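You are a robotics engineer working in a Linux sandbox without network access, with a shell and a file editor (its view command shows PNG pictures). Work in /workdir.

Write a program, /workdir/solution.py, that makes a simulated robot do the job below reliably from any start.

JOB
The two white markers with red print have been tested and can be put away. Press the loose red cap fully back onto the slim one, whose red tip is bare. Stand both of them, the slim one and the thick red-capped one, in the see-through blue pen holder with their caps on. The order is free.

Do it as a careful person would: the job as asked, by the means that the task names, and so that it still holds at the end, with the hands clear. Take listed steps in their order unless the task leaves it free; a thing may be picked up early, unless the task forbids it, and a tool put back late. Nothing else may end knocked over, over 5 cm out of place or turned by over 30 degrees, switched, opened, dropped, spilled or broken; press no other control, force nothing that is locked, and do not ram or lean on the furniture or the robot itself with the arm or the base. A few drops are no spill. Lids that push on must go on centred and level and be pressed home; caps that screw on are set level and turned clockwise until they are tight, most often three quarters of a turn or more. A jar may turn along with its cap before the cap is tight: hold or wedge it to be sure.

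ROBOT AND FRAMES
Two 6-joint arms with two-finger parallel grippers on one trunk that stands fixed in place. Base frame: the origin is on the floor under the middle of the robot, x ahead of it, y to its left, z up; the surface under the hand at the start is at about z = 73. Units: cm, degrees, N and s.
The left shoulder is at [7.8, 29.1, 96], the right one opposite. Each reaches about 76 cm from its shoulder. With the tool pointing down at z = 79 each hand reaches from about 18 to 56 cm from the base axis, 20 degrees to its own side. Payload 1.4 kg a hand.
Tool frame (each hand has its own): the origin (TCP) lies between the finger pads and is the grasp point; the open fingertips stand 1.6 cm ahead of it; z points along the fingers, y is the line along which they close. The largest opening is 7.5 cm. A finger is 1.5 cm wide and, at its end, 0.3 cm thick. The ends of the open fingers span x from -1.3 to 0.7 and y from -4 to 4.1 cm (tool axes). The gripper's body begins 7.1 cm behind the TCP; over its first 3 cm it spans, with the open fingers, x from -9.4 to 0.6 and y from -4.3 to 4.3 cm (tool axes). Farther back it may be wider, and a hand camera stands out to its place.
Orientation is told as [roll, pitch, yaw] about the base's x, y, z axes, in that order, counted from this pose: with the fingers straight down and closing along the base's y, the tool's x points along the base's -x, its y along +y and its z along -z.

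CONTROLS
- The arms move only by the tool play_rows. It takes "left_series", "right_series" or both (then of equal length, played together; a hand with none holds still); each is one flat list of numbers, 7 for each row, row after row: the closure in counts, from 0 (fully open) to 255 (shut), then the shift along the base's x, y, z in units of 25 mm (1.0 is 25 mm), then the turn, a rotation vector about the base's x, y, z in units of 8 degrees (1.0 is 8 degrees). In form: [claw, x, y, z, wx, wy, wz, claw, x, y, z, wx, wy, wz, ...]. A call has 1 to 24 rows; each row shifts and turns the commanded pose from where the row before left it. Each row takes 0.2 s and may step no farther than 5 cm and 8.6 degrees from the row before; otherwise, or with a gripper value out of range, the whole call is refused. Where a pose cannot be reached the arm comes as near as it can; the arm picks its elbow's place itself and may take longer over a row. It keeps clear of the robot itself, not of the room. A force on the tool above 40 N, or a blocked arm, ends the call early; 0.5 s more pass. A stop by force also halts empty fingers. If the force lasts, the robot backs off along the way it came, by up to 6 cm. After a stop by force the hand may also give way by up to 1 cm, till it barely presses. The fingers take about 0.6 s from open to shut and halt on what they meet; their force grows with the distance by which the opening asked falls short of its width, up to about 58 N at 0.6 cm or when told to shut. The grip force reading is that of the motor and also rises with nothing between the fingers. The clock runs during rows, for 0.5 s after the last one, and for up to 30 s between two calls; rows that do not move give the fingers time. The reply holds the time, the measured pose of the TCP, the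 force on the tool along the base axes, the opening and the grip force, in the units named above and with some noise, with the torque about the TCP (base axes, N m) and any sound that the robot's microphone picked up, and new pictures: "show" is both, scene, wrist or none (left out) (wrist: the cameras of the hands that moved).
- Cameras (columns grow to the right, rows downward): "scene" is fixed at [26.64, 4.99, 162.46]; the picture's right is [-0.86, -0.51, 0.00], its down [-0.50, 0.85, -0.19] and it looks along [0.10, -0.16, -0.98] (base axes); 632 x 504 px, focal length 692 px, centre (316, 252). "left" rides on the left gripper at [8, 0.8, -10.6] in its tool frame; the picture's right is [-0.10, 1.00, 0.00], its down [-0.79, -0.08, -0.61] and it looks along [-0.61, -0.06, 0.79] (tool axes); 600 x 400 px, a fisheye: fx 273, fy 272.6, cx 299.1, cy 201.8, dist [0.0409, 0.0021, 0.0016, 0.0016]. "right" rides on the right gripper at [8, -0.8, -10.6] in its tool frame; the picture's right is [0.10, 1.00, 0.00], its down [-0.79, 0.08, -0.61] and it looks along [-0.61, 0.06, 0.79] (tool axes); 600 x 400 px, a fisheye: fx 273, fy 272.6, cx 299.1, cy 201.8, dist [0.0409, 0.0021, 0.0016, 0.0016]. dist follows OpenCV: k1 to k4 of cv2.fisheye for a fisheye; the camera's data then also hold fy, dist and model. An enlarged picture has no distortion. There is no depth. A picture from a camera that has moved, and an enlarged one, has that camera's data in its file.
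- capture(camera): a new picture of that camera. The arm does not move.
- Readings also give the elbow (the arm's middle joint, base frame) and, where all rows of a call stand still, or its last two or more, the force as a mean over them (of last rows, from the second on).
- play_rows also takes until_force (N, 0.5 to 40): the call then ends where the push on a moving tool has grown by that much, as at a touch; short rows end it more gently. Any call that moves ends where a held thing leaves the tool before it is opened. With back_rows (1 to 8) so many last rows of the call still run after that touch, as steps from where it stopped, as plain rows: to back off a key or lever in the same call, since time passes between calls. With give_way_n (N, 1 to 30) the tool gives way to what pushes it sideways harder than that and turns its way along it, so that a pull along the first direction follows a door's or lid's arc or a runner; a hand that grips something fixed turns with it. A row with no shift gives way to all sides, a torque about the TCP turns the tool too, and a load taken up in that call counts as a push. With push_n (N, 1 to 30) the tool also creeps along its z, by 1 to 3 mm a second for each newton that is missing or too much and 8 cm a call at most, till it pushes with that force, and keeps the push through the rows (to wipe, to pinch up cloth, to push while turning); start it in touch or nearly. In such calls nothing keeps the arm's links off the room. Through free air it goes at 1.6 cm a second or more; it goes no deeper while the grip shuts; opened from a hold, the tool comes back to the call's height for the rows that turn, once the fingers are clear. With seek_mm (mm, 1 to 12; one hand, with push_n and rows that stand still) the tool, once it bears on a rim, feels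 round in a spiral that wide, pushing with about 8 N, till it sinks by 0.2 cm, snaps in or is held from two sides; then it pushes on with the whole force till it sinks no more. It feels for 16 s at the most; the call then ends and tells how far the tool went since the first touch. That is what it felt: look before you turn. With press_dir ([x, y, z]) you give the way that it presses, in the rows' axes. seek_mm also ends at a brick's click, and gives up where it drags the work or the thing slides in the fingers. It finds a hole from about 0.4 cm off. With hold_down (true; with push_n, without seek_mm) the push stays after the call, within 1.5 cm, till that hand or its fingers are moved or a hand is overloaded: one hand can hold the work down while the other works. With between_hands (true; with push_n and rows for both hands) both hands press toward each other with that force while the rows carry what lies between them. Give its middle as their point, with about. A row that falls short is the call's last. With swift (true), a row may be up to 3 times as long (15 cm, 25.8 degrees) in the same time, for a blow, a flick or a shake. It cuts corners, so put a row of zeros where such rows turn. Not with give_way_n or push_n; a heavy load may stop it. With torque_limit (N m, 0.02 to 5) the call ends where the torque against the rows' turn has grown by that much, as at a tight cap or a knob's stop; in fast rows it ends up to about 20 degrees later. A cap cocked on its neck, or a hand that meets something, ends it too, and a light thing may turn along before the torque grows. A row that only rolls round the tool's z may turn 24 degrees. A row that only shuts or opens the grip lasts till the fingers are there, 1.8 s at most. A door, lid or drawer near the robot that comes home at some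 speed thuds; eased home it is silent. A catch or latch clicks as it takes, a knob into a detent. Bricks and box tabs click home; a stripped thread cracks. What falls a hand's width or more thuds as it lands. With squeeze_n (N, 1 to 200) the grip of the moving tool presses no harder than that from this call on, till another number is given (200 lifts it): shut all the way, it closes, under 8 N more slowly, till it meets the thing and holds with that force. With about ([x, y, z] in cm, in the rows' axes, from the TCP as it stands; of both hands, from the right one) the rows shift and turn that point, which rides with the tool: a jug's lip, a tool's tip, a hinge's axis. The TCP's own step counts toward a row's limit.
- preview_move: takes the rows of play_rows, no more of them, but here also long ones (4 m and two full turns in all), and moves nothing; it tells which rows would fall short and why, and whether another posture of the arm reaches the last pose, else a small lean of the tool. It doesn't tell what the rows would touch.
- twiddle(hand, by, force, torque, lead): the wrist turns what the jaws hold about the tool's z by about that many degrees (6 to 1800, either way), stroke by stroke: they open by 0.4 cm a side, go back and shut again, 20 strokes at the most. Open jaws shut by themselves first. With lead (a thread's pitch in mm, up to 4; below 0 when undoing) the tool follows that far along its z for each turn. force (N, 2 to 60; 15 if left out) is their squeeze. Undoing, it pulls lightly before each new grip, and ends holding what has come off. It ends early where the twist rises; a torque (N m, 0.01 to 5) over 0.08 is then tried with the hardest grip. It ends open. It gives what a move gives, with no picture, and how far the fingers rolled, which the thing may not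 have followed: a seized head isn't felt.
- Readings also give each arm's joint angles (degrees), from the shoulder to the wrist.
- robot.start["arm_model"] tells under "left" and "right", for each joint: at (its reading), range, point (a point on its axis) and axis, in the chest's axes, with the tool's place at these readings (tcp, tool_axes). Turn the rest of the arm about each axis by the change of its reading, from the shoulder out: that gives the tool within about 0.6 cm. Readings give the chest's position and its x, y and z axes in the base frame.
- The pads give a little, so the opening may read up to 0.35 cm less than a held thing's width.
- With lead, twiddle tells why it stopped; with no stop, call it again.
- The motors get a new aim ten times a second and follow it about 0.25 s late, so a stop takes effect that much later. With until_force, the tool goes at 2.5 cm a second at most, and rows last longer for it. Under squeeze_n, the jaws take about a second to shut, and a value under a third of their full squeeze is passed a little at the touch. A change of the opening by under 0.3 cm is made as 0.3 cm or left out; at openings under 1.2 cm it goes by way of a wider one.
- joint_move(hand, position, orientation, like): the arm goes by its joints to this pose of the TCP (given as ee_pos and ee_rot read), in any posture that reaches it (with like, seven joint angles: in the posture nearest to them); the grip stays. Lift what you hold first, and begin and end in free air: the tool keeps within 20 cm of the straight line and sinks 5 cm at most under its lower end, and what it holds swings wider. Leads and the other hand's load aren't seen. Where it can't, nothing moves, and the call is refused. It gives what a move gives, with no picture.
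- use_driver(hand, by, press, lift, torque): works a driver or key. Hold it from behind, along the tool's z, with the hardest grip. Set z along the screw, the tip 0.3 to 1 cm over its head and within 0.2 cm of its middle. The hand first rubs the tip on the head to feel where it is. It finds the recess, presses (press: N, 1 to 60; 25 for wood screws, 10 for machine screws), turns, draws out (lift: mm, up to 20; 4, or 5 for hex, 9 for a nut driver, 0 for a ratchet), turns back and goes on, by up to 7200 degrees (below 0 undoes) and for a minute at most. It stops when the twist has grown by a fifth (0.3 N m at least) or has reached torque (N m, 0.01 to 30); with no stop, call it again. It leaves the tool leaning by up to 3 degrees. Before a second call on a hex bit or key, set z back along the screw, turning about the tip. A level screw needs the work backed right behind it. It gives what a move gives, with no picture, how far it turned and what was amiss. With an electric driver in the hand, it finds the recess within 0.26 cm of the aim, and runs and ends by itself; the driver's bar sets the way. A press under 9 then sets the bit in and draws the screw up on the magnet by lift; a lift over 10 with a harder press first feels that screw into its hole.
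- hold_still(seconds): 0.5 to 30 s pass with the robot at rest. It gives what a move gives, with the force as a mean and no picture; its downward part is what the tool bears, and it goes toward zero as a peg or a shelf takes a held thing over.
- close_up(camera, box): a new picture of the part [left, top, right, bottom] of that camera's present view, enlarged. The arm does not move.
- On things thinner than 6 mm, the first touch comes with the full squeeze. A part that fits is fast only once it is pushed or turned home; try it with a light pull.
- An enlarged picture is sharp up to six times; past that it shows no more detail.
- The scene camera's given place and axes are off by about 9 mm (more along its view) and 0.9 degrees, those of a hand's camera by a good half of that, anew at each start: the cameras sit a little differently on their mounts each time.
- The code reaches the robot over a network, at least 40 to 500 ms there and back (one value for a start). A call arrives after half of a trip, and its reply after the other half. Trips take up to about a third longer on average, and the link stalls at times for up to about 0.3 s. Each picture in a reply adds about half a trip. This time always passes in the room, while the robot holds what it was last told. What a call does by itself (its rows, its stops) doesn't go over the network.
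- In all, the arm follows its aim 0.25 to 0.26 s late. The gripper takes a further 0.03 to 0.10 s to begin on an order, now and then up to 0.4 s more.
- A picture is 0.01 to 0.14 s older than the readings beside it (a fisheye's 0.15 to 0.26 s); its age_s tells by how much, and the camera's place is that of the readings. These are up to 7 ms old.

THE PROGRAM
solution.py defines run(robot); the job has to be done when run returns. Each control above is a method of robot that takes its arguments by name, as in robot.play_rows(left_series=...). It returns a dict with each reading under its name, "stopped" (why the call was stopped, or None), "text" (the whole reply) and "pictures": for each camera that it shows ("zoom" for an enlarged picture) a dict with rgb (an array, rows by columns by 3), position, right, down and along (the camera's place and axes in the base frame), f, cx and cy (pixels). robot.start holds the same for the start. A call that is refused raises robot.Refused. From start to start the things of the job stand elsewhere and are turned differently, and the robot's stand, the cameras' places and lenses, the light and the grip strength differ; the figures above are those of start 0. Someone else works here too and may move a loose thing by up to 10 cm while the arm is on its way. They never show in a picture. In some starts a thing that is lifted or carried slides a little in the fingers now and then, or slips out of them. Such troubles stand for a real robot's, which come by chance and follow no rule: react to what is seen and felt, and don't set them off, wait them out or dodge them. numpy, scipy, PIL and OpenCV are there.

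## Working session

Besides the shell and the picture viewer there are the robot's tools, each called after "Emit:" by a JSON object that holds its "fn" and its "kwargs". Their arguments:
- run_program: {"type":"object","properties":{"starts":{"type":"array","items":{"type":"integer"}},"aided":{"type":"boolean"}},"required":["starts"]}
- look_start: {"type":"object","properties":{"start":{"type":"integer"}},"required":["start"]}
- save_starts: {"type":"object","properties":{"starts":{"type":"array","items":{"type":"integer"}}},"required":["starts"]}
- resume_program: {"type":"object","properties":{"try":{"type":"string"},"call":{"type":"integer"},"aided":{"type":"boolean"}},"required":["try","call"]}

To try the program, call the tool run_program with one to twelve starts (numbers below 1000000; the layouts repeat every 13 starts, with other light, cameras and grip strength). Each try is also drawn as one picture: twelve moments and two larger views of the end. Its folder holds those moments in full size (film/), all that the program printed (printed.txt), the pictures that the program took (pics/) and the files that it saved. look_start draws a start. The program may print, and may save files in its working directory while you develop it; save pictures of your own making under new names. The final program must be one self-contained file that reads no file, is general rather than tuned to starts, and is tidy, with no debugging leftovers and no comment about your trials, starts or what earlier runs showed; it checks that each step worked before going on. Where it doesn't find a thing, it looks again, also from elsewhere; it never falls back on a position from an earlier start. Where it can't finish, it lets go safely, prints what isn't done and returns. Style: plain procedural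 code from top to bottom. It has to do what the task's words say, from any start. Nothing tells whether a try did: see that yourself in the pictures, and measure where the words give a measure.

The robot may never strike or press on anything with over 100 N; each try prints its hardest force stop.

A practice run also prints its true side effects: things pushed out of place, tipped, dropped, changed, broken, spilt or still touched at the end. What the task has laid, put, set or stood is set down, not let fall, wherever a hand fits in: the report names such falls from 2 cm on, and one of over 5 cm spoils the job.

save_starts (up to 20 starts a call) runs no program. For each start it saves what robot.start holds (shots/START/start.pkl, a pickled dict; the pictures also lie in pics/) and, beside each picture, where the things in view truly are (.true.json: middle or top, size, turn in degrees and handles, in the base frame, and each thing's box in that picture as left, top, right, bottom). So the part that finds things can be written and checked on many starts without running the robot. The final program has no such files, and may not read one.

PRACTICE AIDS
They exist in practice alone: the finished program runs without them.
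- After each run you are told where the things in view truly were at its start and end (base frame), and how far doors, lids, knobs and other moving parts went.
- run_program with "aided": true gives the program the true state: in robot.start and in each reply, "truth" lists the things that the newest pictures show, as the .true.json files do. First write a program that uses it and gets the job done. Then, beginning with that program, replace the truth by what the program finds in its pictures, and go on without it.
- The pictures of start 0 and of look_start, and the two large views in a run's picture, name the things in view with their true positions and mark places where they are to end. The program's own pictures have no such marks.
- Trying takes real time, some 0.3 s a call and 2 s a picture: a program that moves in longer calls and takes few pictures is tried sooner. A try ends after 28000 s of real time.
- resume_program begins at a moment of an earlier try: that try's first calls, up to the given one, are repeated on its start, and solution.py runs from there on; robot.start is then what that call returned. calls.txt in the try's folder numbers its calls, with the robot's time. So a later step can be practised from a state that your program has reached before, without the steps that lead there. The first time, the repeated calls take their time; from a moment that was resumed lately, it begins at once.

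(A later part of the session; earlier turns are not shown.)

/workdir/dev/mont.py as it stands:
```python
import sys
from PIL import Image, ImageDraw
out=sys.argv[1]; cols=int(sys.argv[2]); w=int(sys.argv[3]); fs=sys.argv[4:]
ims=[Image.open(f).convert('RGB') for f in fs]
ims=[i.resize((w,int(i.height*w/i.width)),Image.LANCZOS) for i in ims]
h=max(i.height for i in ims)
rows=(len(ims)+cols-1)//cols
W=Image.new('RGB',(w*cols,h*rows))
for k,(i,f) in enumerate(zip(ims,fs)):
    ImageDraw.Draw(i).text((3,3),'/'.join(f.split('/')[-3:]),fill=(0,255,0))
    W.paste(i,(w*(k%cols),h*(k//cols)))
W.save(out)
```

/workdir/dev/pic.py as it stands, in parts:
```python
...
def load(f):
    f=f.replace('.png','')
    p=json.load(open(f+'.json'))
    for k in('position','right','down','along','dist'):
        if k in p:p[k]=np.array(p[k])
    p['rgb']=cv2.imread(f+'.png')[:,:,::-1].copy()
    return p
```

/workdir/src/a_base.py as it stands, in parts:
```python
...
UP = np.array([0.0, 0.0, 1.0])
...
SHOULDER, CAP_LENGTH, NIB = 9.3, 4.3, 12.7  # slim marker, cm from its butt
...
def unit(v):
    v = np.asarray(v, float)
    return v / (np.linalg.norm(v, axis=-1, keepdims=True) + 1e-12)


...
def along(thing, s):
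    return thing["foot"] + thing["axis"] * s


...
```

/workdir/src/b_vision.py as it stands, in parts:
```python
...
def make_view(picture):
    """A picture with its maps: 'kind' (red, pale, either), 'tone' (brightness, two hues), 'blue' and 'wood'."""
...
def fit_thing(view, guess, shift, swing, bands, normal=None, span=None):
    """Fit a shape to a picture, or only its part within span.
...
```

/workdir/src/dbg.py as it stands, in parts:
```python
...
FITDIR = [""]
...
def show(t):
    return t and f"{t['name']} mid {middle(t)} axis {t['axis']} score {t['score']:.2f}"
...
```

View /workdir/dev/a.png

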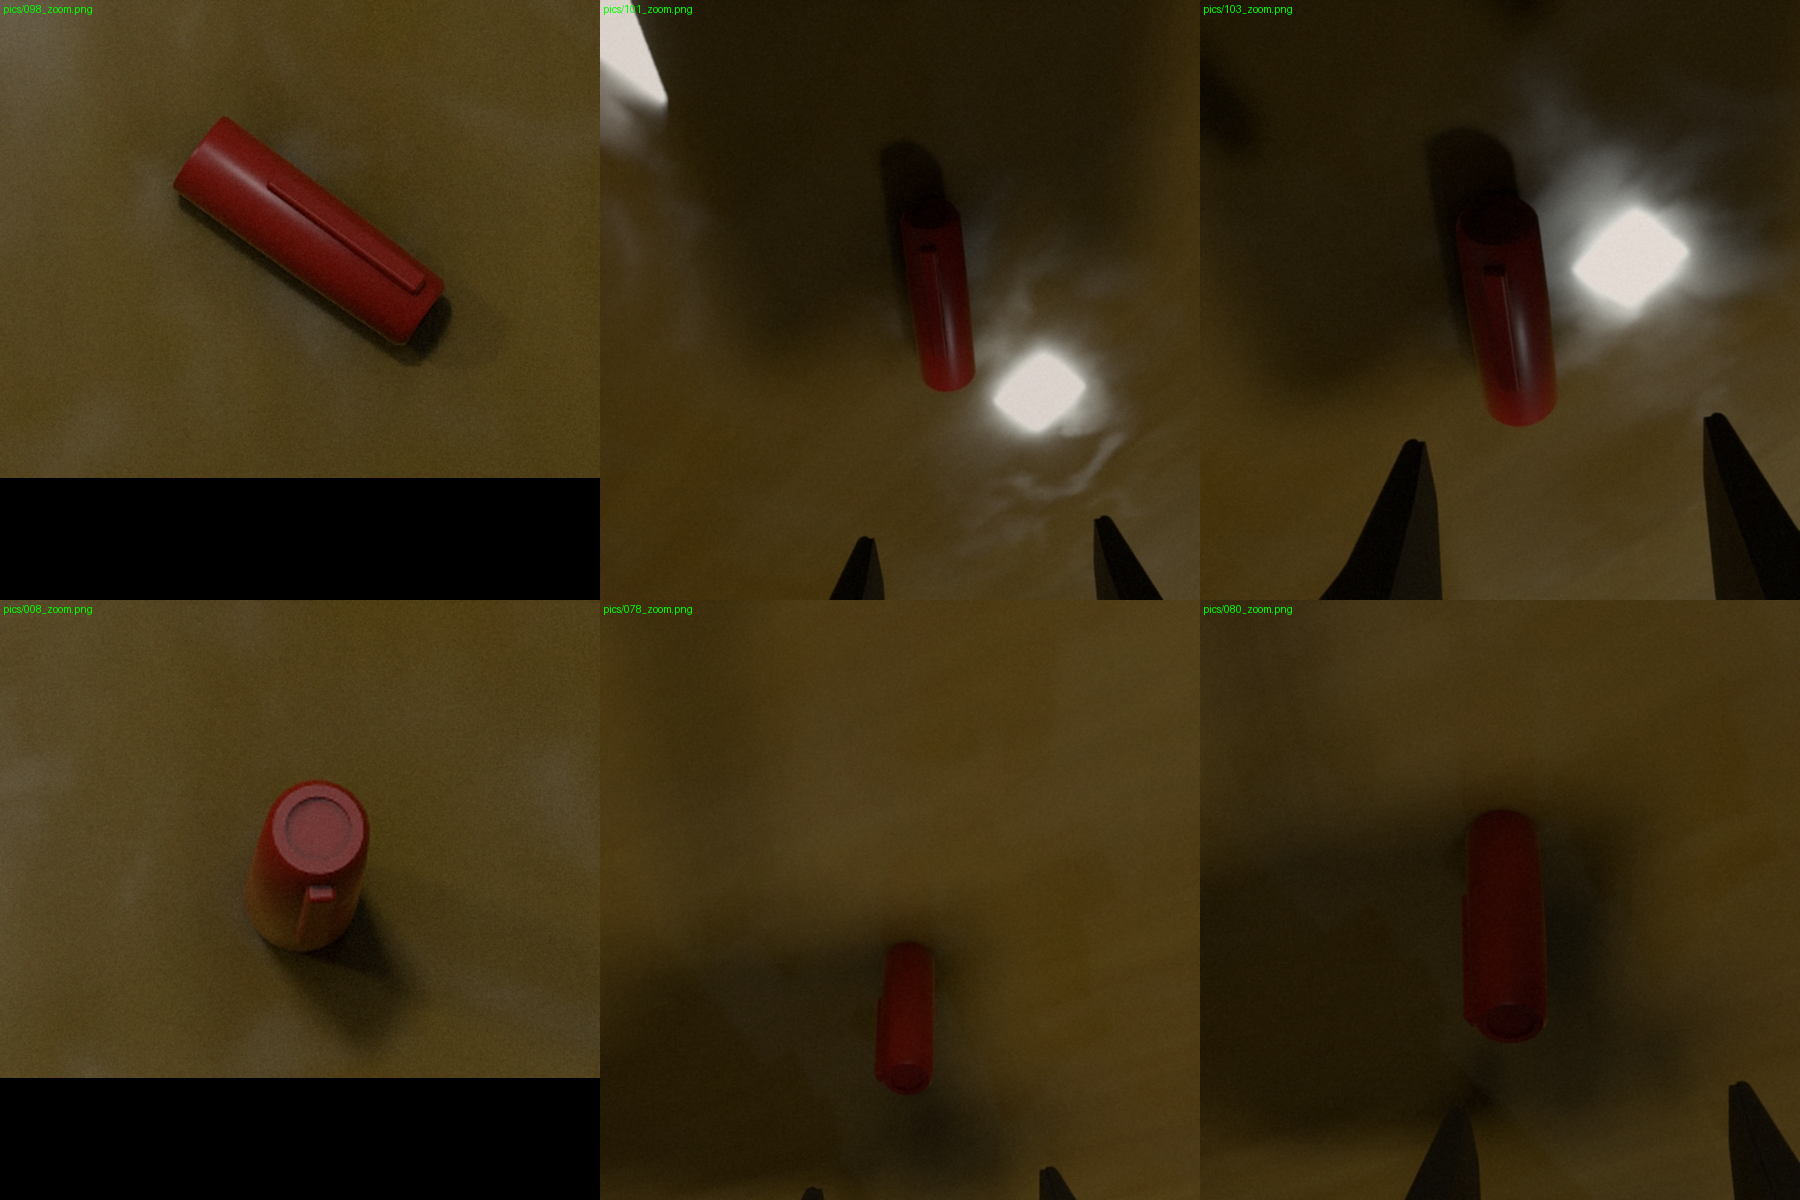

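```bash
cd /workdir && cat dev/pic.py dev/plan.py; cat > dev/refit.py <<'EOF'
import sys,pickle,glob,os,json; sys.path.insert(0,'/workdir/dev')
exec(''.join(open(f'/workdir/src/{n}.py').read() for n in('a_base','dbg','b_vision')))
from pic import load
os.system('rm -rf /tmp/f; mkdir /tmp/f'); FITDIR[0]='/tmp/f/'
_c={}
def case(run,n):
    """view and args of fit n of a run"""
    d=glob.glob(f'/workdir/runs/{run}*')[0]
    pos,cx,f,chk,a=pickle.load(open(f'{d}/arg_{n:03d}.pkl','rb'))
    if d not in _c: _c[d]=[(j[:-5],json.load(open(j))) for j in sorted(glob.glob(d+'/pics/*.json')) if 'true' not in j]
    for p,j in _c[d]:
        if np.allclose(j['position'],pos,atol=0.02) and abs(j['f']-f)<0.5:
            v=load(p)
            if int(v['rgb'][::7,::7].astype(int).sum())==chk: return make_view(v),a
    raise KeyError(n)
EOF
cat > dev/t5.py <<'EOF'
exec(open('/workdir/dev/refit.py').read())
tip=(SHOULDER-0.6,NIB); bands=[0.3,0.15,0.08,0.04]
for a,b,c,d in [(42,43,44,45),(47,48,49,50),(52,53,54,55)]:
    v1,A=case('010',a); _,B=case('010',b); v2,C=case('010',c); _,D=case('010',d)
    m=fit_thing(v1,*A)
    s1=unit(np.cross(UP,along(m,NIB)-v1['position']))
    for span in (None,(0,2.0)):
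        cap=fit_thing(v1,*B[:-1],span); print('R cap',span,show(cap),'tilt',np.degrees(s1@(cap['axis']-m['axis'])),'off',s1@(cap['foot']-along(m,NIB)))
    s2=unit(C[4])
    g=fit_thing(v2,D[0],[0.3,0.5,0.15],[5,3],bands,s2,tip); print('L marker',show(g),along(g,NIB))
    print('   own guess tilt',np.degrees(s2@(C[0]['axis']-g['axis'])))
    for span,sw in ((None,[2,1]),((0,2.0),[2,1]),((0,2.0),[1,1]),((0,1.3),[0.7,1])):
        own=fit_thing(v2,C[0],C[1],sw,bands,s2,span); print('L own',span,show(own),'tilt',np.degrees(s2@(own['axis']-g['axis'])),'off',s2@(own['foot']-along(g,NIB)))
    print()
EOF
python3 dev/t5.py; python3 dev/mont.py dev/a.png 4 500 /tmp/f/fit_0{03,04,05,06,11,12,13,14,19,20,21,22}*
```

```text
import json,numpy as np,cv2
def load(f):
    f=f.replace('.png','')
    p=json.load(open(f+'.json'))
    for k in('position','right','down','along','dist'):
        if k in p:p[k]=np.array(p[k])
    p['rgb']=cv2.imread(f+'.png')[:,:,::-1].copy()
    return p
import sys,pickle,json,time
exec(open('solution.py').read())
class Rb: pass
def setup(n):
    rb=Rb(); rb.start=pickle.load(open(f'shots/{n}/start.pkl','rb')); begin(rb)
    T={}
    for c in ('scene','left','right'):
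        for t in json.load(open(f'shots/{n}/pics/000_{c}.true.json'))['things']:
            if 'centre' in t and t['centre'][0]<61 and (t['name']=='pen holder' or t['centre'][0]<52): T[t['name']]=t
    sx,sy,_=T['red ink slim permanent marker']['centre']
    ax=np.array([0,-1.,0])
    state['things']={'bare':make_thing('bare',np.array([sx,sy,73.65])-ax*6.35,ax),'thick':make_thing('thick',np.array([sx,sy+17,73.85])-ax*6.9,ax),'cap':make_thing('cap',[sx-10.1,sy+8.6,73],UP)}
    state['holder']={'top':np.array(T['pen holder']['centre'])+[0,0,5.5],'spin':T['pen holder']['yaw']+40.}
    state['free']=np.full((160,200),6.0); state['free'][:int(2*(sx-27))]=0
    return sx,sy
if __name__=='__main__':
  for n in [0,1,2,3,4,5,7,8,9,10,11,12]:
    sx,sy=setup(n); t0=time.time()
    print('==',n,sx,sy,state['holder']['top'])
    for name in ('thick','slim'):
        G=storing_grips(name)
        if name=='thick':
            g=best_grasp(state['things'][name],G)
            if not g: print('  NO GRASP',[(round(x[0],2),x[1]) for x in G]); g=(0,)+min(G,key=lambda x:x[0])[1:]+(np.zeros(3),)
        else:
            state['held']['right']=grip_at('slim',7.5,20); pl=best_place('right',G); th=to_base(state['held']['right'],pl[1]); state['held']['right']=None
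            g=best_grasp(th,G); print('  place',round(pl[0],2),show(th))
        c,hand,held,side=g
        ins=best_insertion(hand,held); state['held'][hand]=held
        over=placing_pose(held,state['holder']['top']+ins[1]+(5.5 if state['stored'] else 3)*UP,UP,ins[2])
        lo=best_lookout(other_hand(hand),over)
        cv=lo and camera_view(other_hand(hand),lo[1]); d=lo and state['holder']['top']-cv['position']
        print('  ',name,hand,'cost %.2f'%c,held['axis'],side,'ins %.2f'%ins[0],ins[1],'head %.0f'%azimuth(over[1][:,2]),'margin %.0f'%joint_margin(hand,over),'look',lo and '%.2f az %.0f el %.0f d %.0f'%(lo[0],azimuth(d),angle(d,-UP)*-1+90,np.linalg.norm(d)),'%.1fs'%(time.time()-t0))
        state['held'][hand]=None; state['things'].pop(name,None); state['stored'][name]=ins[1]
        if name=='thick':
            a=best_grasp(state['things']['cap'],[(0,'left',grip_at('cap',2.9,112)),(.3,'left',grip_at('cap',2.9,118))]); del state['things']['cap']
            b=best_grasp(state['things']['bare'],[(0,'right',grip_at('bare',7.5,20))]); del state['things']['bare']
            state['held']={'left':a[2],'right':grip_at('bare',7.5,20)}
            p=best_capping(); state['held']=dict.fromkeys(HANDS)
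            print('   cap %.2f %.0f'%(a[0],azimuth(a[3])),'bare',b and round(b[0],2),'capping %.2f'%p[0],p[1],round(azimuth(p[2])),round(azimuth(p[3])),'%.1fs'%(time.time()-t0))
  print([round(joint_margin(h,p)) for h,p in lookouts()],[round(joint_margin(h,parking_pose(h))) for h in HANDS])
R cap None cap mid [32.31 -3.02 91.24] axis [-0.05 -0.02  1.  ] score 0.87 tilt 2.4873215523599406 off -1.4221200074376106
R cap (0, 2.0) cap mid [32.29 -3.03 91.25] axis [-0.06 -0.02  1.  ] score 0.85 tilt 3.1372157250625587 off -1.427300639455228
L marker bare mid [31.68 -5.72 80.49] axis [-0.08  0.02  1.  ] score 0.91 [31.16 -5.61 86.82]
   own guess tilt 3.8115436644770804
L own None cap mid [31.32 -3.46 90.74] axis [-0.01  0.    1.  ] score 0.74 tilt 3.605958461848378 off -1.2338814614113038
L own (0, 2.0) cap mid [31.33 -3.47 90.74] axis [-0.  0.  1.] score 0.82 tilt 4.024525245328623 off -1.2365205427729125
L own (0, 2.0) cap mid [31.33 -3.47 90.74] axis [-0.01  0.    1.  ] score 0.83 tilt 3.947580701084983 off -1.2353566412619381
L own (0, 1.3) cap mid [31.32 -3.46 90.74] axis [-0.01  0.    1.  ] score 0.94 tilt 3.743072315531304 off -1.2350774973804344

R cap None cap mid [31.15 -3.99 89.18] axis [0.11 0.03 0.99] score 0.68 tilt -7.023780531191075 off 0.4013007154995157
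R cap (0, 2.0) cap mid [31.15 -3.98 89.18] axis [0.12 0.03 0.99] score 0.95 tilt -7.175361234172697 off 0.40299531000921146
L marker bare mid [31.2  -6.39 80.12] axis [-0.05  0.06  1.  ] score 0.90 [30.86 -6.01 86.45]
   own guess tilt 0.37283455387972114
L own None cap mid [30.63 -6.08 89.79] axis [0.02 0.13 0.99] score 0.65 tilt 0.580510960726772 off 0.007616826399382084
L own (0, 2.0) cap mid [30.64 -6.08 89.8 ] axis [0.02 0.13 0.99] score 0.84 tilt 0.837687334174744 off 0.005538253707689785
L own (0, 2.0) cap mid [30.63 -6.08 89.8 ] axis [0.02 0.13 0.99] score 0.84 tilt 0.671422527061577 off 0.007907881472025362
L own (0, 1.3) cap mid [30.62 -6.07 89.8 ] axis [0.01 0.13 0.99] score 0.93 tilt 0.30368183464882814 off 0.008048806629700332

R cap None cap mid [31.4  -3.9  88.95] axis [ 0.01 -0.03  1.  ] score 0.64 tilt -0.48317582284100535 off -0.09447310528163885
R cap (0, 2.0) cap mid [31.4  -3.9  88.95] axis [ 0.01 -0.03  1.  ] score 0.89 tilt -0.575630706741432 off -0.09306086359231838
L marker bare mid [31.14 -6.3  80.07] axis [-0.06  0.04  1.  ] score 0.83 [30.74 -6.02 86.4 ]
   own guess tilt -0.057174401346206945
L own None cap mid [30.68 -5.97 89.3 ] axis [-0.08  0.04  1.  ] score 0.53 tilt -0.908286995598956 off 0.12573496588161415
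L own (0, 2.0) cap mid [30.71 -6.   89.31] axis [-0.06  0.02  1.  ] score 0.79 tilt 0.6410943737476756 off 0.10681845788693342
L own (0, 2.0) cap mid [30.71 -6.   89.31] axis [-0.07  0.03  1.  ] score 0.79 tilt 0.36636269387706805 off 0.11075346285907704
L own (0, 1.3) cap mid [30.7  -5.99 89.31] axis [-0.07  0.03  1.  ] score 0.88 tilt -0.024995129635443612 off 0.11281293280391813
```

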